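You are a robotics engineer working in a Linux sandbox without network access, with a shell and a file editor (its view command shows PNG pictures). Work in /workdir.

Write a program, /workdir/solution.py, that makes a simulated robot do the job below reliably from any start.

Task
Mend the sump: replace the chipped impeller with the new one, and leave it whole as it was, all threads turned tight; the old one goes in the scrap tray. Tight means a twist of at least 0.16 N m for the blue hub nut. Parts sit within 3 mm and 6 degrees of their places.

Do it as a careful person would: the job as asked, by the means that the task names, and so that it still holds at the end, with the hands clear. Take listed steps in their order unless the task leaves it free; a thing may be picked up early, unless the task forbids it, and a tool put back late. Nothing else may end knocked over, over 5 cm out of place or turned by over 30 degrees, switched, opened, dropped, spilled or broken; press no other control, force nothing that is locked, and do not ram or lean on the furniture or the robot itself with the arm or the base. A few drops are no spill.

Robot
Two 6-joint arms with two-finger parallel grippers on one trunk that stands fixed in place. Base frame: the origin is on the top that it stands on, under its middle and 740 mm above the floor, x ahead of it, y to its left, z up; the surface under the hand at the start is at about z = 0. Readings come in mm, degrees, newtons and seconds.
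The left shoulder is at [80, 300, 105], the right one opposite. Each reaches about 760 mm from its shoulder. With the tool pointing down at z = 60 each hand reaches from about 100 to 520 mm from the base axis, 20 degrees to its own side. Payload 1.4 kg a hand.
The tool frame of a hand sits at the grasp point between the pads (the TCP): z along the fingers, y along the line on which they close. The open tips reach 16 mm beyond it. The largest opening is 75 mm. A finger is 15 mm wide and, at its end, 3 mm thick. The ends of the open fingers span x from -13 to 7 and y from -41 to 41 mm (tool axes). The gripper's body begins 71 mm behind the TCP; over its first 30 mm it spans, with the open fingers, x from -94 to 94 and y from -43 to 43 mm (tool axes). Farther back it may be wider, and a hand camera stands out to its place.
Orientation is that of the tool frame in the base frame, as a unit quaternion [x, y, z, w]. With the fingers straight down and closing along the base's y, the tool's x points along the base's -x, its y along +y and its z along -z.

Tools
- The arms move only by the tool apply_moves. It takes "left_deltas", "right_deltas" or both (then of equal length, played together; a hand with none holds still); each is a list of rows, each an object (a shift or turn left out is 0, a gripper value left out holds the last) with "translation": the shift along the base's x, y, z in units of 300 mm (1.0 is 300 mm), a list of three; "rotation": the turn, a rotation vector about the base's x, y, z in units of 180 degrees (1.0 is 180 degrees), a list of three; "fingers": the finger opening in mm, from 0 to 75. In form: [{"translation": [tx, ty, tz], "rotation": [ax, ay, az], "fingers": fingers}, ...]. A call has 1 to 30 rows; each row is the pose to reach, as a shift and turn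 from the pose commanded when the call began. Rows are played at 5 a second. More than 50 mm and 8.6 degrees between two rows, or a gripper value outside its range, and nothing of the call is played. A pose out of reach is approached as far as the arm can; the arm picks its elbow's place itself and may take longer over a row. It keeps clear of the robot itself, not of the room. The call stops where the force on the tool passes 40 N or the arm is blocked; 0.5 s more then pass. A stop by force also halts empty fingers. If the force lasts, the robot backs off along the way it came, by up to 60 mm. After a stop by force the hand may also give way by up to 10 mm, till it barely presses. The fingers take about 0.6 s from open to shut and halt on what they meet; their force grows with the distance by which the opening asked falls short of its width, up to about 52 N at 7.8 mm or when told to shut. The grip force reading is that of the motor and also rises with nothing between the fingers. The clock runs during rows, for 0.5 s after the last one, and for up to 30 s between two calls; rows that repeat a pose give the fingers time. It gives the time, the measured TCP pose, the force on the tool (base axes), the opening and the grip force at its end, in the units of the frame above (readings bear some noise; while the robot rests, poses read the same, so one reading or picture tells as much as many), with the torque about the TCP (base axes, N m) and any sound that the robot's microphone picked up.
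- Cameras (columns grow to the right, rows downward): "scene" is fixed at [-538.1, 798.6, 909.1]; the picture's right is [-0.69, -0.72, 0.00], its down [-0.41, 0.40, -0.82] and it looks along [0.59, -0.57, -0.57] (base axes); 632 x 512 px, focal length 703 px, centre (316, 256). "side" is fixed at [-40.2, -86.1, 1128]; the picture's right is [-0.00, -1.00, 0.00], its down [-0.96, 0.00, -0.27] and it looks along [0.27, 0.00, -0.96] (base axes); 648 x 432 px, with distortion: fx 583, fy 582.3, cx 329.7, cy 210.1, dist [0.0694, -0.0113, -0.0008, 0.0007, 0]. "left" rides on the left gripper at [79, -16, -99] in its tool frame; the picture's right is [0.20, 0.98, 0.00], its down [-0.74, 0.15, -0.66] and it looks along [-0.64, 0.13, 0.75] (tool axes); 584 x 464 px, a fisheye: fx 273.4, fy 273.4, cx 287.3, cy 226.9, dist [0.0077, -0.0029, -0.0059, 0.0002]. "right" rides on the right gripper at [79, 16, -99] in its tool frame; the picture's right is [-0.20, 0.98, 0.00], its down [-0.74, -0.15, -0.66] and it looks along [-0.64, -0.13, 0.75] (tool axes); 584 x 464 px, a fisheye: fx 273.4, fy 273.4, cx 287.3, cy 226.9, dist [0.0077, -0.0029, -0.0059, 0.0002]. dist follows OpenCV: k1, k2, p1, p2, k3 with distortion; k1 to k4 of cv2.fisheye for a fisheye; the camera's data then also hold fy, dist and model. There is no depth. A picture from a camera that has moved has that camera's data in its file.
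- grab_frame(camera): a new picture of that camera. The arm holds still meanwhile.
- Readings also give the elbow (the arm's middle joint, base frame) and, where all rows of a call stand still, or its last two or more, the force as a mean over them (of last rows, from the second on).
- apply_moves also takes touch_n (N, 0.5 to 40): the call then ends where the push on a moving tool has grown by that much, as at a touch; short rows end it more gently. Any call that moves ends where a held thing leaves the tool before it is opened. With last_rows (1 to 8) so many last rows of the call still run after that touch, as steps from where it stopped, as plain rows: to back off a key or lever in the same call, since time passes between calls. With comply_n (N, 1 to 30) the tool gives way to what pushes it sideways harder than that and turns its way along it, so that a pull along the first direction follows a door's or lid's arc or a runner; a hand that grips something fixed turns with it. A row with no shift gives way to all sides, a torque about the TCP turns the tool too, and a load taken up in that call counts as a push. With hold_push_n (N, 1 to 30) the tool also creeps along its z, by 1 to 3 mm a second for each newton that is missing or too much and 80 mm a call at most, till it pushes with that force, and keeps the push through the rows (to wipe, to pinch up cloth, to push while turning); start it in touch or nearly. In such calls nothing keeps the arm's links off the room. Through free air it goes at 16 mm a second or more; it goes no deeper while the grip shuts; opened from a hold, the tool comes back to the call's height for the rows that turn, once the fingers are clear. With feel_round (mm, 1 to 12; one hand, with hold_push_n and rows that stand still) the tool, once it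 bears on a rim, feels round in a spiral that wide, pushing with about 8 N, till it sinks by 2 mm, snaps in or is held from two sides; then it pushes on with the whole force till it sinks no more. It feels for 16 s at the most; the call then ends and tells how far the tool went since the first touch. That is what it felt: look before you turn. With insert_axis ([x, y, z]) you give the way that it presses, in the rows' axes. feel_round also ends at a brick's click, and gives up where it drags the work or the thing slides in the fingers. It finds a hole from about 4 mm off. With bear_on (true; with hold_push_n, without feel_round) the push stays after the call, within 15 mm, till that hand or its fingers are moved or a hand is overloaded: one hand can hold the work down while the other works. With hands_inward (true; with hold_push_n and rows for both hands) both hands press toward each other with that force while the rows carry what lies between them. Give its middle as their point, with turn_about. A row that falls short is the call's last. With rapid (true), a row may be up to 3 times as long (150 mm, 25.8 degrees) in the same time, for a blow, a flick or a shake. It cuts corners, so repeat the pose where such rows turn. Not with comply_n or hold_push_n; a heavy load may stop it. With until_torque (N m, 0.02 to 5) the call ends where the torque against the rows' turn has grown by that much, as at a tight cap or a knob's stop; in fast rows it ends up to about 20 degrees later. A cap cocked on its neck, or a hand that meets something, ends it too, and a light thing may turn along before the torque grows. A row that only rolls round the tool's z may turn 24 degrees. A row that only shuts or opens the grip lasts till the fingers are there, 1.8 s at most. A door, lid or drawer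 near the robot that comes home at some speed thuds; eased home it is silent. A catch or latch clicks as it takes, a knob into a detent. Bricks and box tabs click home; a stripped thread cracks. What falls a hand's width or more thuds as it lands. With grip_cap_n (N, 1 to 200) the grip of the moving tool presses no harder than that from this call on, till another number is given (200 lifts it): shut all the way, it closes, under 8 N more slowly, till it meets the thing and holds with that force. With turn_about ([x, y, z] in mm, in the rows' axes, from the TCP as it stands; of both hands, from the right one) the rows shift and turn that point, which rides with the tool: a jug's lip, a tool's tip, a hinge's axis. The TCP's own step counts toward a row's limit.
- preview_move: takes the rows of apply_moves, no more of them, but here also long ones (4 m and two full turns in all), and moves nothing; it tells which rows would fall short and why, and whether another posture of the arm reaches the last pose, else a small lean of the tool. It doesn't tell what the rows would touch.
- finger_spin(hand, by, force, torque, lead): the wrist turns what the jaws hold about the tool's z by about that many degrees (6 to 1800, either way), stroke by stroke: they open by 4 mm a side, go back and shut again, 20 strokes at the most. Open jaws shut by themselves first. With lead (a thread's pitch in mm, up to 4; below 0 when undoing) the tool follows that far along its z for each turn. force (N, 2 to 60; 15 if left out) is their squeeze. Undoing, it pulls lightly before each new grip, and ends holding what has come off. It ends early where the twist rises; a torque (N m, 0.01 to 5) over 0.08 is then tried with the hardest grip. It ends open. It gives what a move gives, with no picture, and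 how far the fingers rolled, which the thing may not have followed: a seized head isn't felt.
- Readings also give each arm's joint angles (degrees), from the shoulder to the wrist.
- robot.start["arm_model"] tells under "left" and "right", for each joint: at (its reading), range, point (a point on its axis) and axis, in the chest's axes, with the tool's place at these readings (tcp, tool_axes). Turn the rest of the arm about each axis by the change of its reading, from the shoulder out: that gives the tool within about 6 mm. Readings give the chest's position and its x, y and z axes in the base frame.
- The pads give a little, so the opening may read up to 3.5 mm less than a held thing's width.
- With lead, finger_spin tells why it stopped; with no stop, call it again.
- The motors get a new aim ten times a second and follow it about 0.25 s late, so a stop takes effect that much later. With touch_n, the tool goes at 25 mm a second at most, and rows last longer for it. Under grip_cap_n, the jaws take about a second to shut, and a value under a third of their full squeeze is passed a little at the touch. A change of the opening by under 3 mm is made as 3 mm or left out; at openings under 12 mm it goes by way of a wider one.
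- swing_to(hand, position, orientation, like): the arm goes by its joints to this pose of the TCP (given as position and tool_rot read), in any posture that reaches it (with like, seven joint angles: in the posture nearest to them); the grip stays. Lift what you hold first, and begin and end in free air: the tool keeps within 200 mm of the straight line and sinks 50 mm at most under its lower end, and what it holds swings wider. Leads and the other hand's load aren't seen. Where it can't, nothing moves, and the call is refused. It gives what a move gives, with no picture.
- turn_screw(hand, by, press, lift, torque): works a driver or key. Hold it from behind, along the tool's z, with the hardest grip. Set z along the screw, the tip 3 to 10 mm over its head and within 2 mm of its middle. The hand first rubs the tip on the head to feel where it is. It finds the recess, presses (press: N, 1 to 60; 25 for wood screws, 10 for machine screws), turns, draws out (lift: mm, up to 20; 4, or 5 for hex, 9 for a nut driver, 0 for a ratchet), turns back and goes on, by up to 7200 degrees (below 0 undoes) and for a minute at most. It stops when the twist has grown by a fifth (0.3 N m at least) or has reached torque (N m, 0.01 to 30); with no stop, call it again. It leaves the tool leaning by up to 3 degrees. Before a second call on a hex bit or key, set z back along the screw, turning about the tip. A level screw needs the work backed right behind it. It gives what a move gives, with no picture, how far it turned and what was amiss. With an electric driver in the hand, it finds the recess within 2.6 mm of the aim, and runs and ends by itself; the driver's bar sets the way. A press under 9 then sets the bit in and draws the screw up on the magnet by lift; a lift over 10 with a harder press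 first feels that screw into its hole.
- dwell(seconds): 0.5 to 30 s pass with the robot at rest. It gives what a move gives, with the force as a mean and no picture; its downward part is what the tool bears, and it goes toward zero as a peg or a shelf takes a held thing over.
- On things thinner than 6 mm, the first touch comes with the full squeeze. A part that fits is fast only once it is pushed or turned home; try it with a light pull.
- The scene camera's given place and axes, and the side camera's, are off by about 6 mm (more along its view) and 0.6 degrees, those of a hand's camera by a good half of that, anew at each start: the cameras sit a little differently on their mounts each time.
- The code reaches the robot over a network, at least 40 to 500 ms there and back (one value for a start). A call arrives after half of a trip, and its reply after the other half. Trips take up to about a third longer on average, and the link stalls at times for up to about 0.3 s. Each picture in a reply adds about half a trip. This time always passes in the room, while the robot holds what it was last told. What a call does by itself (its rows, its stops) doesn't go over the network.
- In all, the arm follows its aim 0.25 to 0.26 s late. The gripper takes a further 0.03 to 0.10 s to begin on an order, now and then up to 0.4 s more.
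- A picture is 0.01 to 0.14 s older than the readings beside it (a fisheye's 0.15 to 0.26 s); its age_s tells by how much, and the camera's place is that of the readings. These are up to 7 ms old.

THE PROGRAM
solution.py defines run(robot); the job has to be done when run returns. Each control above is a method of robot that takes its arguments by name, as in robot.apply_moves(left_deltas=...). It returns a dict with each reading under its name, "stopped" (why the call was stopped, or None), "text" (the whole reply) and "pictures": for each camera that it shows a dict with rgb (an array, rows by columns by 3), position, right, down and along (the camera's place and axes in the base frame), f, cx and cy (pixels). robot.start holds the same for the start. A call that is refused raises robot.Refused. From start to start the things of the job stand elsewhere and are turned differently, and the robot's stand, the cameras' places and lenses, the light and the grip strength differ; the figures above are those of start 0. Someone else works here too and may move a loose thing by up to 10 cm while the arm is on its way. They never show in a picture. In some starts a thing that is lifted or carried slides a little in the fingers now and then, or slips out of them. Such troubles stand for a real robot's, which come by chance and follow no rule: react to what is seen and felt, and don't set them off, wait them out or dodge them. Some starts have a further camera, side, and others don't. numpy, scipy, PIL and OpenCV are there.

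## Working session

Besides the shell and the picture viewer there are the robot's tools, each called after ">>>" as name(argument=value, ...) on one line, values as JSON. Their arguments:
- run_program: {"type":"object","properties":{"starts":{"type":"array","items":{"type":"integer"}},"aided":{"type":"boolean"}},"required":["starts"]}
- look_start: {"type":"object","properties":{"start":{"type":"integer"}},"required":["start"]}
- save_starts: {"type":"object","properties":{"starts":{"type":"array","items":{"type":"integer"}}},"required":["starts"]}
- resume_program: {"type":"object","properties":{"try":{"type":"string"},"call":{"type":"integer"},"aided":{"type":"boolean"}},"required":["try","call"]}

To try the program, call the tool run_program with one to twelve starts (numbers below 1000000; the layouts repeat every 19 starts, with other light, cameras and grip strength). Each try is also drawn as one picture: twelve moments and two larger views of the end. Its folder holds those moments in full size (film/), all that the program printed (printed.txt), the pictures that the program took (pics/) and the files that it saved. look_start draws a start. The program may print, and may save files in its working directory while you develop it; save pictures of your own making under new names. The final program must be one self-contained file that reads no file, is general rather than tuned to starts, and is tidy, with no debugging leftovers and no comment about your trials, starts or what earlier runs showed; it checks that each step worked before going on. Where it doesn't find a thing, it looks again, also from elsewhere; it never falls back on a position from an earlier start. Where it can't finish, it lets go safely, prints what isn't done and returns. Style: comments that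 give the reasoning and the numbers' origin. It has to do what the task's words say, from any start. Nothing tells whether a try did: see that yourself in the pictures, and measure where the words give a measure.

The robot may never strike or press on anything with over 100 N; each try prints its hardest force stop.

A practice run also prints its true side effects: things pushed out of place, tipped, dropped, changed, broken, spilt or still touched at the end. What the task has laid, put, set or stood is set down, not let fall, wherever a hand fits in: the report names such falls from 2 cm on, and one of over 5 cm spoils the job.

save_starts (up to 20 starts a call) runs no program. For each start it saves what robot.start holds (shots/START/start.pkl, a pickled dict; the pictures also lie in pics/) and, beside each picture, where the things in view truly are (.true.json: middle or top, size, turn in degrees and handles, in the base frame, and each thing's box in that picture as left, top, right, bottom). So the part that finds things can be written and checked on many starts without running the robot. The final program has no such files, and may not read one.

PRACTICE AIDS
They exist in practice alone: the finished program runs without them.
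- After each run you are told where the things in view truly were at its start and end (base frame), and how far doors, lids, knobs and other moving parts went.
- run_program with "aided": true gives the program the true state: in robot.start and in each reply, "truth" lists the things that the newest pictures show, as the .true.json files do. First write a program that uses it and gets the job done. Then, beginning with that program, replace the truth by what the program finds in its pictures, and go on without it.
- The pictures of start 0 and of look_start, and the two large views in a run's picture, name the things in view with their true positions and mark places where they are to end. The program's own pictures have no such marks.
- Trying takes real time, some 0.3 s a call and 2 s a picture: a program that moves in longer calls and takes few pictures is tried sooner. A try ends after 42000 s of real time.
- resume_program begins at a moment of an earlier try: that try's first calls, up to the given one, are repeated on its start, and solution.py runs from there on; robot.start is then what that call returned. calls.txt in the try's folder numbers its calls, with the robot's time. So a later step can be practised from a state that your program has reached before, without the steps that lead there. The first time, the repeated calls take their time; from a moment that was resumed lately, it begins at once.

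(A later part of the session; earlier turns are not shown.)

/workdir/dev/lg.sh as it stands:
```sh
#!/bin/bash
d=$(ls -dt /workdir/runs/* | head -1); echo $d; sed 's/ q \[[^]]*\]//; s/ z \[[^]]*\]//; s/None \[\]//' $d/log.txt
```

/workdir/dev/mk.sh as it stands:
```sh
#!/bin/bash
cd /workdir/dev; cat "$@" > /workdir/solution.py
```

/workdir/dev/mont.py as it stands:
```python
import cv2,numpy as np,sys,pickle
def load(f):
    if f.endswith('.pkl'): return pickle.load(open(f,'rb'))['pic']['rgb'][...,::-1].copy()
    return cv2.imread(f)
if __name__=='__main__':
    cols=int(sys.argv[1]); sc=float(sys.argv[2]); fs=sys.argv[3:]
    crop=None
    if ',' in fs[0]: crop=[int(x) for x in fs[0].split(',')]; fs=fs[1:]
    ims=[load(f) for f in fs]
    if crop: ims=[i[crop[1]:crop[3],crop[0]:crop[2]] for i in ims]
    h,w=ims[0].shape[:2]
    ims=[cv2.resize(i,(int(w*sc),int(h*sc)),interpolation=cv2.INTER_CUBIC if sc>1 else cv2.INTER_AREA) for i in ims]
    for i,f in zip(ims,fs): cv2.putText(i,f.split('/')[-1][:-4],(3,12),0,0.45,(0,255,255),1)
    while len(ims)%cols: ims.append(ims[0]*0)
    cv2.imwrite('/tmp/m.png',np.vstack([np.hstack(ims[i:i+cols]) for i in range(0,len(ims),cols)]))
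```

```bash
cd /workdir; dev/lg.sh | grep -B1 TRUE | grep -v '^--' | paste - - | sed 's/TRUE blue hub nut//; s/turn t//' | cut -c1-190; d=$(ls -dt runs/* | head -1); tail -2 $d/calls.txt
```

```text
 815.8 P [284.   61.5 134.4] yaw 10.4 F [-1.6, 1.4, -0.5] T [0.15, 0.0, 0.24] w 32.8 51.9 	    ([283.0, 60.0, 125.0], 37.0, 0)
 816.9 P [284.3  61.4 134.1] yaw 6.4 F [-5.1, 3.7, 0.5] T [0.0, -0.14, 0.25] w 32.8 51.7 	    ([283.0, 60.0, 125.0], 33.0, 0)
 817.9 P [284.1  60.8 134. ] yaw 3.0 F [-3.0, 1.4, -0.1] T [0.14, -0.14, 0.3] w 32.8 51.5 	    ([283.0, 60.0, 125.0], 29.0, 0)
 818.9 P [284.1  60.7 133.6] yaw -0.8 F [-0.1, 1.1, 3.1] T [0.21, 0.02, 0.37] w 32.8 51.8 	    ([283.0, 60.0, 125.0], 26.0, 0)
 820.0 P [283.5  60.5 134.3] yaw -4.7 F [-1.6, 1.9, 0.3] T [0.11, 0.04, 0.29] w 32.8 51.6 	    ([283.0, 60.0, 125.0], 22.0, 0)
 821.0 P [283.9  60.1 133.9] yaw -7.2 F [-3.8, 2.1, -0.4] T [-0.16, -0.12, 0.69] w 32.8 51.8 	    ([283.0, 60.0, 125.0], 20.0, 0)
 822.0 P [284.9  59.7 133.9] yaw -10.8 F [0.0, -1.4, 0.6] T [0.1, 0.0, 0.66] w 32.8 51.6 	    ([283.0, 60.0, 125.0], 20.0, 0)
 823.1 P [285.2  59.6 133.8] yaw -15.3 F [-7.2, 5.2, -0.7] T [0.0, -0.1, 0.55] w 32.8 52.0 	    ([283.0, 60.0, 125.0], 20.0, 0)
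 824.2 P [285.8  59.1 133.8] yaw -20.4 F [-2.4, 0.8, 0.4] T [0.19, -0.01, 0.41] w 32.4 49.3 	    ([283.0, 60.0, 125.0], 20.0, 0)
 825.3 P [286.7  58.4 134.4] yaw -23.3 F [0.3, -1.0, -0.1] T [0.12, 0.05, 0.5] w 32.4 48.8 	    ([283.0, 60.0, 125.0], 20.0, 0)
 826.3 P [286.6  58.4 133.6] yaw -26.9 F [-4.1, 3.1, -0.8] T [0.08, -0.08, 0.66] w 32.4 49.1 	    ([283.0, 60.0, 125.0], 20.0, 0)
 827.4 P [286.9  57.5 134.3] yaw -30.3 F [-0.9, -0.3, -0.4] T [0.13, -0.01, 0.65] w 32.4 48.5 	    ([283.0, 60.0, 125.0], 20.0, 0)
 828.4 P [288.   55.9 134.3] yaw -36.7 F [-1.1, -0.2, -0.7] T [0.09, -0.01, 0.31] w 31.6 45.2 	    ([283.0, 60.0, 125.0], 20.0, 0)
 829.5 P [288.1  54.4 134.1] yaw -41.7 F [0.2, -0.4, -0.6] T [0.13, -0.01, 0.08] w 30.8 42.1 	    ([283.0, 60.0, 125.0], 20.0, 0)
 830.6 P [288.4  53.2 134.4] yaw -45.4 F [2.9, -5.0, 0.9] T [0.08, 0.07, 0.26] w 30.0 48.4 	    ([283.0, 60.0, 125.0], 20.0, 0)
 832.6 P [297.1  40.6 133.1] yaw -51.0 F [0.4, 1.2, -0.7] T [-0.05, 0.0, 0.02] w 0.0 40.2 stopped in row 2 (left hand): the held thing left the tool; the commanded pose is now the measured o
515 834.0 s apply_moves
516 834.9 s apply_moves
```

```bash
cd /workdir
python3 dev/mont.py 5 0.42 shots/{0,1,2,3,4,5,6,7,8,9,10,11,12,13,14,15,16,17,18}/pics/000_left.png
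```

```text
(no output)
```

View /tmp/m.png

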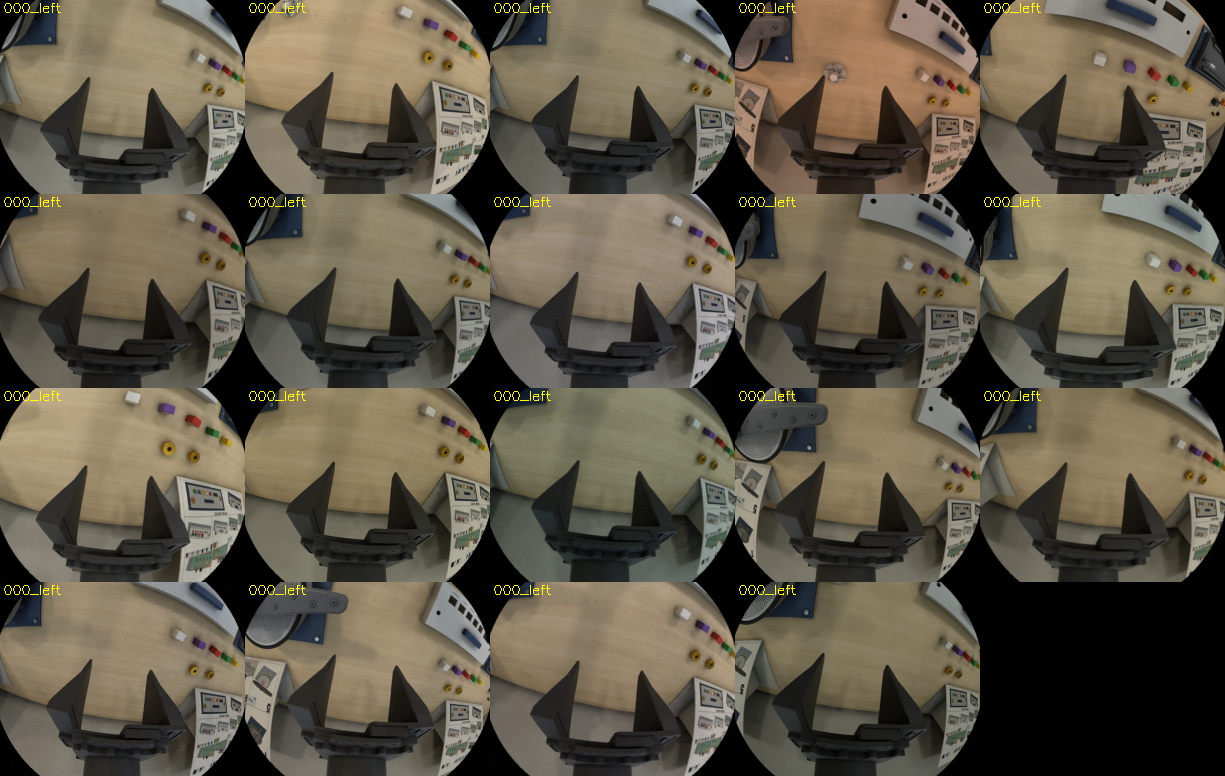

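```bash
cd /workdir/dev; cat ba2.py ba3.py; nproc
```

```text
import os; os.environ['OMP_NUM_THREADS']='1'; os.environ['OPENBLAS_NUM_THREADS']='1'
from dl import *
import pickle,sys,glob
def mount(hand):
    s=1 if hand=='left' else -1
    M=np.array([[0.203*s,-0.7385,-0.643],[0.979,0.1535*s,0.133*s],[0,-0.6567,0.754]])
    u,_,vt=np.linalg.svd(M); return np.array([79.1,-16.2*s,-99.0]),u@vt
# lines: two ends (x, y beyond pad, z)
L0=np.array([[[-35,0,-30],[-11,0,9]],[[8,6,-12],[6,3,11]],[[12,19,-52],[9,10,-26]],[[6,0.7,15.3],[6,2.3,15.3]]],float)
OUT=[(-1,-1,0),(1,1,0),(1,1,0),(1,0,1)]; N=[14,8,8,2]
def model(L,w,eye):
    cs=[]
    for s in(-1,1):
        for l,o,n in zip(L,OUT,N):
            e=(l+[0,w/2,0])*[1,s,1]
            o=np.array(o)*[1,s,1]
            if abs(o[1]): o=o*[0,1,0]
            cs.append(seg(e[0],e[1],o,n))
    return cat(*cs)
groups=[]
for st in range(19):
    d=pickle.load(open(f'/workdir/shots/{st}/start.pkl','rb'))
    for hand in('left','right'):
        vs=[(d['pictures'][hand],d[hand+'_grip_width'])]
        for f in sorted(glob.glob(f'/workdir/runs/004_start{st}/snap_{hand}_0[1-4]f.pkl')):
            e=pickle.load(open(f,'rb')); vs.append((e['pic'],e['w']))
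        groups.append(dict(st=st,hand=hand,vs=[(Cam(p),chans(p['rgb']),w) for p,w in vs]))
def tf(g,x):
    c,R=mount(g['hand']); c=c+x[:3]; R=rotv(x[3:6]/100)@R
    return lambda P:(P-c)@R
X=np.zeros((len(groups),7)); L=L0.copy()
G=np.array(np.meshgrid(*[np.arange(-7,7.1,1)]*3)).reshape(3,-1).T
for i,g in enumerate(groups):
    cam,ch,w=g['vs'][0]; P,T,O=model(L,w,None); f=tf(g,X[i]); uv,n=normals(cam,f,P,T,O)
    U=cam.pix(f(P[None]-G[:,None])); lg=np.log(ch['sum'])
    sc=np.clip(samp(lg,U+2.5*n)-samp(lg,U-2.5*n),-.3,.6).mean(1)-0.0005*(G**2).sum(1)
    X[i,:3]=G[sc.argmax()]
for it,ww in enumerate([6,4,3,2,2,2]):
    obs=[]
    for i,g in enumerate(groups):
        o=[]
        for cam,ch,w in g['vs']:
            P,T,O=model(L,w,None); uv,n=normals(cam,tf(g,X[i]),P,T,O); s,gr=measure(ch,uv,n,'lum',1,ww)
            ok=gr>0.12
            if w<50: ok[:14]=False if g['hand']=='left' else ok[:14]; ok[32:46]=False if g['hand']=='right' else ok[32:46]
            o.append((ok,uv+n*s[:,None],n))
        obs.append(o)
    def rg(i,x,L):
        g=groups[i]; f=tf(g,x); r=[]
        for (cam,ch,w),(ok,m,n) in zip(g['vs'],obs[i]):
            r.append((((cam.pix(f(model(L,w,None)[0][ok]))-m[ok])*n[ok]).sum(1)+x[6])/0.3)
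        return np.concatenate(r),x/[2,2,2,.4,.4,.4,.15]
    for k in range(4):
        n=7*len(groups)+24; H=np.zeros((n,n)); b=np.zeros(n); al=[]
        for i in range(len(groups)):
            r,pr=rg(i,X[i],L); wt=np.r_[1/(1+(r/(ww))**2),np.ones(7)]; r0=np.r_[r,pr]; al.append(r)
            Jm=np.array([np.concatenate(rg(i,X[i]+e[:7],L+e[7:].reshape(L.shape)))-r0 for e in np.eye(31)*1e-4]).T/1e-4
            idx=np.r_[7*i:7*i+7,n-24:n]; H[np.ix_(idx,idx)]+=Jm.T@(Jm*wt[:,None]); b[idx]+=Jm.T@(wt*r0)
        pw=np.tile([1/25,1/9,100],8)*1.0; pw[[19,22]]=100; pw[[18,21]]=1
        pw[[20,23]]=0.3
        H[n-24:,n-24:]+=np.diag(pw); b[n-24:]+=pw*(L-L0).ravel()
        dx=-np.linalg.solve(H,b); X+=dx[:-24].reshape(-1,7); L+=dx[-24:].reshape(L.shape)
    print(ww,np.median(abs(np.concatenate(al)))*.3)
print(np.round(L,2).tolist())
for h in(0,1): print(X[h::2].mean(0).round(2),X[h::2].std(0).round(2))
for g,x,a in zip(groups,X,al):
    if g['st'] in(0,1,15) or np.median(abs(a))>.7: print(g['st'],g['hand'],x.round(2),len(a),np.median(abs(a)).round(2))
pickle.dump({(g['st'],g['hand']):x for g,x in zip(groups,X)},open('mounts.pkl','wb'))
import os; os.environ['OMP_NUM_THREADS']='1'; os.environ['OPENBLAS_NUM_THREADS']='1'
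from dl import *
import pickle,sys,glob
D=dict(ph=100,pz=4,ri=82,zi=75,ro=88.6,zo=75.5,nr=16.6,br=4.6,bp=87.7,bz=7,n0=115,n1=135)
FREE=['ph','pz','ri','zi','ro','zo','nr','bp','br','bz','n0','n1']
def model(D,eye):
    h=D['ph']; out=[]
    for k in range(4):
        Q=rz(90*k); e=Q.T@eye; z=0 if e[0]>h else D['pz']
        P,T,O=seg([h,-h+4,z],[h,h-4,z],[1,0,0],30); out.append(('blue',-1,(P@Q.T,T@Q.T,O@Q.T)))
        out.append(('lum',-1,cyl(D['br'],D['pz'],D['bz'],eye,8,(Q@[D['bp'],D['bp'],0])[:2])))
    out.append(('lum',-1,ring(D['ri'],D['zi'],90)))
    out.append(('lum',1,ring(D['ro'],D['zo'],90)))
    out.append(('blue',-1,cyl(D['nr'],D['n0'],D['n1'],eye)))
    return out
def vis(P,eye):
    def at(z): return P+(eye-P)*((z-P[:,2])/(eye[2]-P[:,2]))[:,None]
    ok=np.ones(len(P),bool)
    for z,r in[(76,90),(45,85),(20,75)]: ok&=~((P[:,2]<z-12)&(np.hypot(*at(z)[:,:2].T)<r))
    for z in(97,110):
        a=at(z); ok&=~((P[:,2]<z-5)&(abs(a[:,0])<24)&(abs(a[:,1])<153))
    a=at(135); ok&=~((P[:,2]<100)&(np.hypot(*a[:,:2].T)<22))
    return ok
C={0:[283,60,0],1:[233,-40,0],15:[283,10,0]}
out=[]
for st in C:
  for hand in('left','right'):
    fs=sorted(glob.glob(f'/workdir/runs/004_start{st}/snap_{hand}_*s.pkl'))
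    if st==0 and hand=='left': fs+=sorted(glob.glob('/workdir/runs/003_start0/snap_left_0[1-7].pkl'))
    ds=[pickle.load(open(f,'rb')) for f in fs]
    mx=np.max([chans(d['pic']['rgb'])['lum']/np.median(d['pic']['rgb']) for d in ds],0)
    dark=cv2.dilate(cv2.morphologyEx((mx<0.8).astype(np.uint8),cv2.MORPH_OPEN,np.ones((3,3))),np.ones((9,9)))
    x=np.zeros(6)
    for d in ds:
        cam=Cam(d['pic']); ch=chans(cam.rgb); c0=cam.c-C[st]
        def pose(x): return c0+x[:3],rotv(x[3:6]/100)@cam.R
        x=np.zeros(6); c,R=pose(x); sc=0
        G=np.array(np.meshgrid(*[np.arange(-40,41,1.5)]*2)).reshape(2,-1).T
        for name,pol,(P,T,O) in model(D,c):
            uv,n=normals(cam,lambda P:(P-c)@R,P,T,O); ok=vis(P,c)
            if ok.any():
                U=uv[ok][None]+G[:,None]; n=n[ok]
                sc=sc+np.clip(pol*(samp(ch[name],U+4*n)-samp(ch[name],U-4*n))/samp(ch['sum'],U),-.5,.5).sum(1)
        g=G[sc.argmax()]; x[3:]=R@[g[1],-g[0],0]/273*100
        for w in[12,8,5,3,2,2]:
            c,R=pose(x); o=[]
            for name,pol,(P,T,O) in model(D,c):
                uv,n=normals(cam,lambda P:(P-c)@R,P,T,O); s,g=measure(ch,uv,n,name,pol,w)
                o.append((vis(P,c)&(g>0.06)&(samp(dark,uv[None])[0]==0)&(uv>3).all(1)&(uv<[580,460]).all(1),uv+n*s[:,None],n))
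            eye=c
            def res(x,dd=None):
                c,R=pose(x); Dn=D if dd is None else dict(D,**{k:D[k]+e for k,e in zip(FREE,dd)})
                return np.concatenate([((cam.pix((P[ok]-c)@R)-m[ok])*n[ok]).sum(1) for (_,_,(P,T,O)),(ok,m,n) in zip(model(Dn,eye),o)])
            for k in range(2):
                r=res(x); Jm=np.array([res(x+e)-r for e in np.eye(6)*1e-3]).T/1e-3; wt=1/(1+(r/max(w/5,.4))**2)
                x=x-np.linalg.solve(Jm.T@(Jm*wt[:,None])+np.eye(6)*.02,Jm.T@(wt*r))
        r=res(x); Jm=np.array([res(x+e[:6],e[6:])-r for e in np.eye(6+len(FREE))*1e-3]).T/1e-3; wt=1/(1+(r/.4)**2)
        c,R=pose(x)
        out.append(dict(st=st,hand=hand,q=d['q'],p=d['p'],Rt=d['R'],c0=cam.c,R0=cam.R,x=x,J=Jm*np.sqrt(wt)[:,None],r=r*np.sqrt(wt)))
        print(st,hand,d['q'],x[:3].round(1),np.degrees(x[3:]/100).round(2),len(r),np.median(abs(r)).round(2)) if len(out)%4==0 or np.median(abs(r))>.3 else 0
pickle.dump((D,FREE,out),open('views.pkl','wb'))
2
```

```bash
mkdir -p /workdir/src; cd /workdir/src
cat > p1_geometry.py <<'EOF'
"""Mend the sump: swap the chipped impeller for the new one and close the sump again.

The nut, the spray arm and the filter screen come off in turn and are set down on bare table, the
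impellers are swapped, and the three parts go back.

The arms' readings are some millimetres and degrees off, while the parts fit within a millimetre.
The sump, though, is bolted down square to the robot and its shape is known, so it serves as the
calibration target: every picture that shows it tells where that hand truly is. Hence all places
are given in the sump's frame: the base's axes, with the origin on the table under the sump's post.
Lengths are in mm, angles in degrees, forces in N, and poses are 4 x 4 matrices.
"""
import cv2
import numpy as np
from scipy.spatial.transform import Rotation


class GiveUp(Exception):
    """The job cannot be finished; the text says why."""


class Mishap(Exception):
    """A step went wrong in a way that another try may mend."""


# ---------------------------------------------------------------------------------------------
# Geometry
# ---------------------------------------------------------------------------------------------

def spin(x=0.0, y=0.0, z=0.0):
    """The rotation matrix of a rotation vector."""
    return cv2.Rodrigues(np.radians([x, y, z]))[0]


def frame(place=(0, 0, 0), axes=np.eye(3)):
    pose = np.eye(4)
    pose[:3, :3], pose[:3, 3] = axes, place
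    return pose


def inverse(pose):
    return frame(-pose[:3, 3] @ pose[:3, :3], pose[:3, :3].T)


def placed(pose, points):
    return points @ pose[:3, :3].T + pose[:3, 3]


def raised(pose, height):
    return frame((0, 0, height)) @ pose


def step(old, new):
    """The shift and the rotation vector, as six numbers, that lead from one pose to another."""
    turn = Rotation.from_matrix(new[:3, :3] @ old[:3, :3].T).as_rotvec()
    return np.r_[new[:3, 3] - old[:3, 3], np.degrees(turn)]


def stepped(pose, by, pivot=None):
    """The pose after such a step; it turns about the pivot, else about its own origin."""
    pivot = pose[:3, 3] if pivot is None else pivot
    turn = spin(*by[3:])
    return frame(pivot + by[:3] - turn @ pivot, turn) @ pose


def wrapped(angle):
    return (angle + 180) % 360 - 180


def yaw_of(pose):
    """The turn about the vertical, read off the y axis, which a hand's tilt leaves level."""
    return np.degrees(np.arctan2(-pose[0, 1], pose[1, 1]))


def slant_of(pose):
    """How far a part's axis is from upright."""
    return np.degrees(np.arccos(np.clip(pose[2, 2], -1, 1)))


def upright(place, yaw=0.0):
    return frame(place, spin(z=yaw))


def pointing(place, yaw, tilt=0.0):
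    """A tool pose with the fingers down, tilted about their closing line away from the camera."""
    return frame(place, spin(z=yaw) @ spin(y=180 - tilt))


def heading(angles):
    """Level unit vectors."""
    angles = np.radians(angles)
    return np.stack([np.cos(angles), np.sin(angles), 0 * angles], -1)


def lattice(*ranges):
    return np.stack(np.meshgrid(*ranges, indexing='ij'), -1).reshape(-1, len(ranges))


class Chain:
    """The kinematics of one arm in the base frame, from the model that the robot gives."""

    MOVING = [0, 1, 3, 4, 5, 6]  # the third of the seven joints is a dummy

    def __init__(self, start, name):
        model = start['arm_model'][name]
        chest = frame(start['chest position'], np.array(start['chest axes']).T)
        self.home = np.array(model['at'])[self.MOVING]
        self.limits = np.array(model['range'])[self.MOVING]
        self.points = placed(chest, np.array(model['point'])[self.MOVING])
        self.axes = np.array(model['axis'])[self.MOVING] @ chest[:3, :3].T
        self.axes /= np.linalg.norm(self.axes, axis=1, keepdims=True)
        u, _, v = np.linalg.svd(np.array(model['tool_axes']).T)
        self.tool = chest @ frame(model['tcp'], u @ v)

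    def forward(self, joints):
        """The tool's pose, and its step for each degree of each joint."""
        turn, shift, axes, points = np.eye(3), np.zeros(3), [], []
        for axis, point, angle in zip(self.axes, self.points, joints - self.home):
            axes.append(turn @ axis)
            points.append(turn @ point + shift)
            turn = turn @ spin(*(axis * angle))
            shift = points[-1] - turn @ point
        pose = frame(shift, turn) @ self.tool
        sweep = np.radians(np.cross(axes, pose[:3, 3] - np.array(points)))
        return pose, np.hstack([sweep, axes]).T

    def backward(self, pose):
        """The joint angles for a pose with the elbow up, or None if there are none."""
        x, y = pose[:2, 3] - self.points[0, :2]
        bearing = np.degrees(np.arctan2(y, x))
        joints = self.home.copy()
        joints[0] = bearing * self.axes[0, 2]
        joints[5] = wrapped(yaw_of(pose) - bearing) * np.sign(self.axes[5, 2])
        scale = np.repeat([1, 4], 3)  # a degree counts as much as 4 mm
        for _ in range(25):
            here, slope = self.forward(joints)
            error, slope = step(here, pose) * scale, slope * scale[:, None]
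            if np.abs(error).max() < 0.02:
                return joints
            change = np.linalg.solve(slope.T @ slope + 0.01 * np.eye(6), slope.T @ error)
            joints = joints + change * min(1, 25 / np.abs(change).max())
        return None


EOF
cat > p2_vision.py <<'EOF'
# ---------------------------------------------------------------------------------------------
# Seeing: known shapes are laid over the edges in a hand camera's picture
# ---------------------------------------------------------------------------------------------
# A shape is a function that takes the eye's place in the thing's own frame and gives its layers,
# from the top down. A layer is (edges, solids). Each row of edges holds a point, its tangent, its
# outward direction and the mix of red, green and blue that rises outward across it. Solids are
# convex clouds of points, which hide the layers under them.

DARK = np.array([1, 1, 1]) / 3  # the tones of things, by what sets them off from their ground
BRIGHT = -DARK
BLUE = np.array([1, 0, -1])
BROWN = -BLUE
WHITE = np.array([0, 0, -1])  # white and light grey differ most from wood in their blue
SLATE = np.array([1, 0, 0])  # dark grey differs most from wood in its red
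NO_EDGES = np.zeros((0, 12))


def line(start, end, outward, tone, count):
    start, end = np.array(start, float), np.array(end, float)
    points = start + (end - start) * (np.arange(count)[:, None] + 0.5) / count
    rest = np.r_[(end - start) / np.linalg.norm(end - start), outward, tone]
    return np.hstack([points, np.tile(rest, (count, 1))])


def arc(radius, z, tone, count, centre=(0, 0), first=0, last=360):
    angles = first + (last - first) * (np.arange(count) + 0.5) / count
    return np.hstack([heading(angles) * radius + [*centre, z], heading(angles + 90),
                      heading(angles), np.tile(tone, (count, 1))])


def drum(radius, low, high, tone, count, eye, centre=(0, 0)):
    """The outline of an upright cylinder: the far half of its top, the near half of its foot."""
    x, y = eye[:2] - centre
    near = np.degrees(np.arctan2(y, x))
    half = np.degrees(np.arccos(min(radius / np.hypot(x, y), 1)))
    edges = [arc(radius, high, tone, count // 2, centre, near + half, near + 360 - half),
             arc(radius, low, tone, count // 2, centre, near - half, near + half)]
    for side in heading(np.array([near - half, near + half])):
        edges.append(line(side * radius + [*centre, low], side * radius + [*centre, high],
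                          side, tone, 1 + int(count * (high - low) / (9 * radius))))
    return np.vstack(edges)


def rings(*sizes, centre=(0, 0)):
    """A round solid from (radius, height) pairs."""
    return np.vstack([heading(np.arange(0, 360, 15)) * r + [*centre, z] for r, z in sizes])


def sample(image, pixels):
    pixels = np.float32(pixels)
    return cv2.remap(image, pixels[..., 0], pixels[..., 1], cv2.INTER_LINEAR,
                     borderMode=cv2.BORDER_REPLICATE)


class View:
    """A picture from a hand's fisheye camera. Points are given in the camera's own frame."""

    def __init__(self, picture):
        self.image = cv2.GaussianBlur(np.float32(picture['rgb']), (0, 0), 0.7)
        self.focal = np.array([picture['f'], picture.get('fy', picture['f'])])
        self.middle = np.array([picture['cx'], picture['cy']])
        self.bend = np.r_[picture['dist'][3::-1], 1]
        # The lens's image circle ends a little beyond the picture's sides; outside it is black.
        rows, columns = np.indices(self.image.shape[:2])
        outside = np.hypot(columns - self.middle[0], rows - self.middle[1]) > 0.49 * columns.shape[1]
        self.blind = np.uint8(outside)
        self.blind[:4] = self.blind[-4:] = 1

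    def pixels(self, points):
        off_axis = np.hypot(points[..., 0], points[..., 1]) + 1e-9
        angle = np.arctan2(off_axis, points[..., 2])
        reach = angle * np.polyval(self.bend, np.minimum(angle ** 2, 2)) / off_axis
        return points[..., :2] * reach[..., None] * self.focal + self.middle

    def covered(self, mask, solids, pose):
        """The mask with these solids drawn in, and a seam of 3 pixels for blur and error."""
        mask = mask.copy()
        for solid in solids:
            hull = cv2.convexHull(np.int32(np.round(self.pixels(placed(pose, solid)))))
            cv2.fillConvexPoly(mask, hull, 1)
            cv2.polylines(mask, [hull], True, 1, 6)
        return mask

    def outline(self, shape, pose, mask):
        """The edges of a shape that are in sight: their points, pixels, normals and tones."""
        shown = []
        for edges, solids in shape(inverse(pose)[:3, 3]):
            if len(edges):
                pixels = self.pixels(placed(pose, edges[:, :3]))
                shown.append(edges[sample(mask, pixels[None])[0] == 0])
            mask = self.covered(mask, solids, pose)
        edges = np.vstack(shown)
        points = placed(pose, edges[:, :3])
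        pixels = self.pixels(points)
        along, outward = (self.pixels(points + 0.2 * edges[:, k:k + 3] @ pose[:3, :3].T) - pixels
                          for k in (3, 6))
        normals = along[:, ::-1] * [1, -1]
        normals *= (np.sign((normals * outward).sum(1)) / (np.hypot(*along.T) + 1e-9))[:, None]
        return points, pixels, normals, edges[:, 9:]

    def edge_offsets(self, pixels, normals, tones, window):
        """How far along its normal each edge truly lies, and its contrast over one pixel."""
        offsets = np.arange(-window - 1, window + 1.1, 0.5)
        track = pixels[:, None] + offsets[:, None] * normals[:, None]
        aside = normals[:, None, ::-1] * [1, -1]
        colours = sum(sample(self.image, track + k * aside) for k in (-1, 0, 1)) / 3
        profile = (colours * tones[:, None]).sum(2)
        rise = profile[:, 2:] - profile[:, :-2]
        before, peak, after = rise[:, :-2], rise[:, 1:-1], rise[:, 2:]
        contrast = peak / (colours[:, 2:-2].mean(2) + 8) * ((peak > before) & (peak >= after))
        # Among clear edges the nearest one wins, not the strongest.
        merit = np.minimum(contrast, 0.2) * np.exp(-0.5 * (offsets[2:-2] / window) ** 2)
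        best = np.arange(len(merit)), merit.argmax(1)
        curve = np.minimum((before - 2 * peak + after)[best], -1e-6)
        return offsets[2:-2][best[1]] + 0.25 * (before - after)[best] / curve, contrast[best]


class Match:
    """Finds a thing's pose in a view. The eye (camera pose) and the thing share any one frame."""

    def __init__(self, view, eye, shape, pose, mask):
        self.view, self.eye, self.shape, self.pose, self.mask = view, eye, shape, pose, mask
        self.share, self.count, self.weight = 0.0, 0, np.zeros((6, 6))

    def outline(self):
        points, *rest = self.view.outline(self.shape, inverse(self.eye) @ self.pose, self.mask)
        return placed(self.eye, points), *rest

    def seek(self, steps, pivot, span):
        """Takes that one of the steps after which the edges, span pixels wide, show best."""
        points, _, normals, tones = self.outline()
        if len(points) < 8:
            return self
        thinned = slice(None, None, 1 + len(points) // 150)
        points, normals, tones = points[thinned], normals[thinned], tones[thinned]
        steps = np.pad(steps, ((0, 0), (0, 6 - steps.shape[1])))[:, None]
        tried = points + steps[..., :3] + np.cross(np.radians(steps[..., 3:]), points - pivot)
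        pixels = self.view.pixels(placed(inverse(self.eye), tried))
        inner, outer = (sample(self.view.image, pixels + k * span * normals) for k in (-1, 1))
        contrast = ((outer - inner) * tones).sum(2) / ((outer + inner).mean(2) / 2 + 8)
        merit = (np.clip(contrast, -0.3, 0.5) * (sample(self.mask, pixels) == 0)).sum(1)
        self.pose = stepped(self.pose, steps[merit.argmax(), 0], pivot)
        return self

    def fit(self, spread, pivot, windows=(5, 3, 2, 2)):
        """Pulls the outline onto the edges, within ever narrower windows of pixels.

        spread tells how far each of a step's six numbers may be off beforehand. Afterwards count
        edge points, that share of those in sight, lie within a pixel of an edge, and weight is
        the inverse covariance that the picture alone gives for a step about the pivot.
        """
        first, total, prior = self.pose, np.zeros(6), np.diag(1.0 / np.square(spread))
        for window in windows:
            points, pixels, normals, tones = self.outline()
            if len(points) < 8:
                self.share, self.count = 0.0, 0
                break
            offsets, contrast = self.view.edge_offsets(pixels, normals, tones, window)
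            clear = contrast > 0.035
            nudged = self.view.pixels(placed(inverse(self.eye), points + 0.1 * np.eye(3)[:, None]))
            slope = ((nudged - pixels) * normals).sum(2).T / 0.1
            slope = np.hstack([slope, np.radians(np.cross(points - pivot - total[:3], slope))])
            change = np.zeros(6)
            for tolerance in np.array([0.6, 0.35, 0.25, 0.25]) * window:
                # An edge is good to a quarter of a pixel, but neighbours err alike: all the
                # points together count as no more than 40.
                trust = clear / (1 + ((offsets - slope @ change) / tolerance) ** 2) ** 2
                trust *= min(1, 40 / max(clear.sum(), 1)) / 0.25 ** 2
                self.weight = slope.T @ (slope * trust[:, None])
                change = np.linalg.solve(self.weight + prior,
                                         slope.T @ (trust * offsets) - prior @ total)
            total += change
            self.pose = stepped(first, total, pivot)
            agrees = clear & (np.abs(offsets - slope @ change) < 1)
            self.share, self.count = agrees.mean(), agrees.sum()
        return self


EOF
cat > p3_shapes.py <<'EOF'
# ---------------------------------------------------------------------------------------------
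# The things of the job and the hand, as measured in close pictures
# ---------------------------------------------------------------------------------------------

def nut_shape(eye):
    return [(drum(17, 0, 16.9, BLUE, 48, eye), [rings((17, 0), (17, 17), (14, 20))])]


BLADE = np.array([[20, 16], [50, 21], [146, 10]])  # along the spray arm, and its half width there
BLADE_Z = 3, 13


def spray_arm_shape(eye):
    edges, solids = [], []
    for end in (-1, 1):
        for (x0, y0), (x1, y1) in zip(BLADE, BLADE[1:]):
            for side in (-1, 1):
                z = BLADE_Z[0] if side * eye[1] > y0 else BLADE_Z[1]
                edges.append(line((end * x0, side * y0, z), (end * x1, side * y1, z),
                                  (0, side, 0), SLATE, (x1 - x0) // 6))
            solids.append(np.array([[end * x, side * y, z] for x, y in ((x0, y0), (x1 + 4, y1))
                                    for side in (-1, 1) for z in BLADE_Z], float))
        edges.append(line((end * 150, -6, 8), (end * 150, 6, 8), (end, 0, 0), SLATE, 3))
    return [(arc(12, 20, DARK, 32), [rings((21, 0), (21, 20))]), (np.vstack(edges), solids)]


def screen_shape(eye):
    return [(arc(12, 22, DARK, 24), [rings((19, 3), (19, 22))]),
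            (arc(82, 2.6, WHITE, 90), [rings((82, 0), (82, 2.6))])]


def impeller_shape(tone):
    def shape(eye):
        return [(NO_EDGES, [rings((8, 2), (8, 22))]),
                (drum(23, 0, 2, tone, 48, eye), [rings((23, 0), (23, 10))])]
    return shape


class Part:
    """A loose part. Its frame lies in the middle of its underside."""

    def __init__(self, name, shape, seat, hub, grip_height):
        self.name, self.shape, self.seat = name, shape, seat
        self.hub = hub  # the width between the pads
        self.grip_height = grip_height  # of the tool's centre over the underside
        self.solids = [solid for _, solids in shape(np.array([0, 1, 300])) for solid in solids]
        self.pose = seat  # where it was last seen
        self.seated = True

    def layers_at(self, pose, eye):
        """Its layers in the frame in which it has this pose."""
        layers = []
        for edges, solids in self.shape(placed(inverse(pose), eye)):
            edges = edges.copy()
            edges[:, :9] = (edges[:, :9].reshape(-1, 3) @ pose[:3, :3].T).reshape(-1, 9)
            edges[:, :3] += pose[:3, 3]
            layers.append((edges, [placed(pose, solid) for solid in solids]))
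        return layers


RIM_RADIUS, RIM_TOP = 88.6, 77  # the tub's black rim
POST_RADIUS, POST_TOP = 11, 115  # the post that carries the screen and the spray arm
STUD_RADIUS, STUD_TOP = 6, 127  # the nut's stud on top of it
SHAFT = (0, -46)  # the impeller's shaft
SHAFT_TOP = 59


def sump_layers(eye, closed):
    """The bolted-down sump: its post, the rim with the screen in it or not, the blue plate."""
    post = [rings((POST_RADIUS, 72 if closed else 45), (POST_RADIUS, POST_TOP)),
            rings((STUD_RADIUS, POST_TOP), (STUD_RADIUS, STUD_TOP))]
    rim = [arc(RIM_RADIUS, 75, DARK, 90), arc(82, 74.6, BRIGHT, 90)]
    plate = []
    for out, along in zip(heading(np.arange(0, 360, 90)), heading(np.arange(90, 450, 90))):
        middle = 100 * out + (0, 0, 0 if eye @ out > 100 else 3.5)
        plate.append(line(middle - 96 * along, middle + 96 * along, out, BLUE, 30))
        plate.append(drum(4.5, 3.5, 6.7, BRIGHT, 8, eye, 87.7 * (out + along)[:2]))
    return [(NO_EDGES, post), (np.vstack(rim), [rings((90, 76), (85, 45), (75, 20))]),
            (np.vstack(plate), [])]


def finger_edges(opening):
    """Straight stretches of the fingers' outline: back, outer side (two) and tip."""
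    stretches = [((-45.3, 2.0, -30), (-9.8, -0.2, 9), (0, -1, 0), 14),
                 ((6.4, 7.6, -12), (6.4, 3.5, 11), (0, 1, 0), 8),
                 ((6.3, 24.2, -52), (6.7, 13.1, -26), (0, 1, 0), 8),
                 ((6.3, 0.7, 14.6), (7.0, 2.3, 13.9), (1, 0, 1), 2)]
    pad = np.array([0, opening / 2, 0])
    return np.vstack([line((start + pad) * side, (end + pad) * side, outward * side, DARK, count)
                      for side in np.array([[1, 1, 1], [1, -1, 1]])
                      for start, end, outward, count in stretches])


def hand_solids(opening):
    """The fingers, each in three pieces, and the part of the gripper's body that is in sight."""
    slices = [(14.5, -8, 3), (-12, -29, 8), (-26, -42, 13), (-52, -62, 25), (-71, -62, 25)]
    solids = [np.array([[x, side * (opening / 2 + y), z] for z, back, thick in pair
                        for x, y in ((back, 0), (back, 3), (6.5, thick), (6.5, 0))])
              for side in (-1, 1) for pair in zip(slices, slices[1:])]
    return solids + [lattice([-94, -40, 12], np.linspace(-50, 50, 5), [-62, -140])]


def camera_mount(name):
    """Where a hand's camera is meant to sit, in the tool's frame (from the robot's data)."""
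    side = 1 if name == 'left' else -1
    u, _, v = np.linalg.svd([[0.203 * side, -0.7385, -0.643],
                             [0.979, 0.1535 * side, 0.133 * side],
                             [0, -0.6567, 0.754]])
    return frame((79.1, -16.2 * side, -99), u @ v)


EOF
cat > off.py <<'EOF'
# offline helpers
import os; os.environ['OMP_NUM_THREADS']='1'; os.environ['OPENBLAS_NUM_THREADS']='1'
import glob,pickle,sys,time
for _f in sorted(glob.glob('/workdir/src/p[0-9]*.py')): exec(compile(open(_f).read(),_f,'exec'))
np.set_printoptions(suppress=True,linewidth=200,precision=2)
def draw(m,img=None,sc=1,window=2):
    v=m.view
    if img is None: img=cv2.resize(np.uint8(np.clip(v.image,0,255))[...,::-1],None,fx=sc,fy=sc,interpolation=cv2.INTER_CUBIC)
    P,uv,n,t=m.outline()
    if not len(P): return img
    o,c=v.edge_offsets(uv,n,t,window)
    for p,a,b in zip(uv,o,c):
        cv2.circle(img,tuple(np.int32(((p+.5)*sc-.5)*16)),16,(0,255,0) if b>.035 and abs(a)<1 else (0,0,255),-1,cv2.LINE_AA,4)
    return img
def mont(ims,cols,f='/tmp/m.png'):
    ims=list(ims)
    while len(ims)%cols: ims.append(ims[0]*0)
    cv2.imwrite(f,np.vstack([np.hstack(ims[i:i+cols]) for i in range(0,len(ims),cols)]))
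def find_mount(view,name,w):
    eye=camera_mount(name); e=finger_edges(w)
    m=Match(view,eye,lambda _:[(e,[])],np.eye(4),view.blind)
    m.seek(lattice(*[np.arange(-8,8.1)]*3),eye[:3,3],2.5).fit([3,3,3,.25,.25,.25],eye[:3,3],(4,3,2,2))
    return inverse(m.pose)@eye,m
EOF
cat > /tmp/t1.py <<'EOF'
exec(open('/workdir/src/off.py').read())
old=pickle.load(open('/workdir/dev/mounts.pkl','rb'))
D=[]
for st in range(19):
    d=pickle.load(open(f'/workdir/shots/{st}/start.pkl','rb'))
    for h in('left','right'):
        v=View(d['pictures'][h]); t=time.time(); M,m=find_mount(v,h,d[h+'_grip_width'])
        x=step(camera_mount(h),M); D.append(np.r_[x[:3]-old[st,h][:3],m.share])
D=np.array(D); print(D.mean(0),D.std(0),D.min(0),D.max(0),time.time()-t)
ims=[]
for f,h in[('017_start0/snap_left_02','left'),('014_start0/snap_left_05','left'),('012_start0/snap_right_07','right'),('017_start0/snap_left_10','left')]:
    d=pickle.load(open(f'/workdir/shots/0/start.pkl','rb')); M,_=find_mount(View(d['pictures'][h]),h,74.9)
    e=pickle.load(open(f'/workdir/runs/{f}.pkl','rb')); v=View(e['pic']); mk=v.covered(v.blind,hand_solids(e['w']),inverse(M))
    im=np.uint8(np.clip(v.image*1.5,0,255))[...,::-1].copy(); im[cv2.morphologyEx(mk,cv2.MORPH_GRADIENT,np.ones((2,2)))>0]=(0,255,0); ims.append(im)
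mont(ims,2)
EOF
python3 /tmp/t1.py
```

```text
[-0.09  0.07 -0.13  0.96] [0.08 0.13 0.11 0.05] [-0.33 -0.16 -0.41  0.84] [0.08 0.54 0.13 1.  ] 0.061429738998413086
```

View /tmp/m.png

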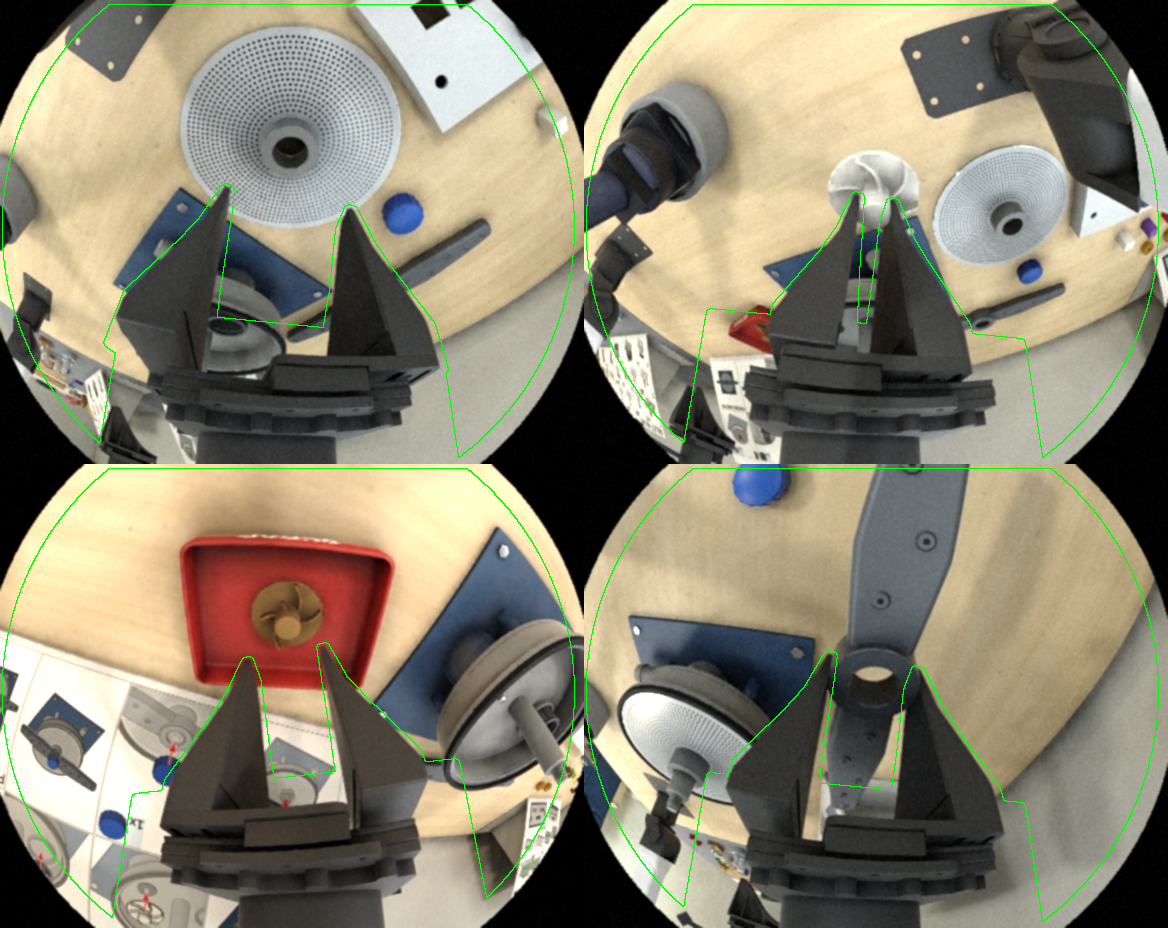

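```bash
cd /workdir/src; cat >> off.py <<'EOF'
def old_snap(f,closed=True,st=0):
    h='left' if 'left' in f else 'right'
    d=pickle.load(open(f'/workdir/shots/{st}/start.pkl','rb')); M,_=find_mount(View(d['pictures'][h]),h,74.9)
    e=pickle.load(open(f'/workdir/runs/{f}.pkl','rb')); v=View(e['pic']); mk=v.covered(v.blind,hand_solids(e['w']),inverse(M))
    dq=np.array({'left':[-.41,.75,-.39,1.28,.13,-1.94],'right':[-0.41,1.16,-0.94,2.25,1.27,-2.09]}[h])
    T=frame((-283,-60,0))@Chain(d,h).forward(e['q']+dq)[0]
    m=Match(v,T@M,lambda eye:sump_layers(eye,closed),np.eye(4),mk).fit([4,4,4,.5,.5,.5],T[:3,3],(8,5,3,2,2))
    T=inverse(m.pose)@T
    return v,T,M,mk,m,e
def top(v,eye,c,z,half,res):
    G=lattice(np.arange(-half[0],half[0],res),np.arange(-half[1],half[1],res),[z]).reshape(len(np.arange(-half[0],half[0],res)),-1,3)
    return sample(v.image,v.pixels(placed(inverse(eye)@c,G)))
EOF
cat > /tmp/t2.py <<'EOF'
exec(open('/workdir/src/off.py').read())
ims=[]
for f,c,z in[('017_start0/snap_left_08',upright((140,136,0),-89),13),('017_start0/snap_left_08',upright((140,136,0),-89),20),('019_start0/../018_start0/snap_left_03',upright((0,0,94),-92),13)]:
    v,T,M,mk,m,e=old_snap(f); print(m.share,m.count,step(np.eye(4),m.pose),(T@M)[:3,3])
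    im=np.uint8(np.clip(top(v,T@M,c,z,(160,40),.25)*1.5,0,255)).transpose(1,0,2)[...,::-1].copy()
    for x in range(-150,151,10): cv2.line(im,(int((x+160)*4),0),(int((x+160)*4),25 if x%50==0 else 10),(0,0,255))
    for y in range(-30,31,10): im[int((y+40)*4),::8]=(0,255,0)
    ims.append(im)
mont(ims,1)
EOF
python3 /tmp/t2.py
```

```text
0.8743169398907104 160 [-2.65  3.39 -2.84  0.   -0.22  0.08] [123.44 214.5  211.86]
0.8743169398907104 160 [-2.65  3.39 -2.84  0.   -0.22  0.08] [123.44 214.5  211.86]
0.7892156862745098 161 [-2.92  0.73 -0.45 -0.01  0.31 -0.05] [-71.07 -35.21 253.01]
```

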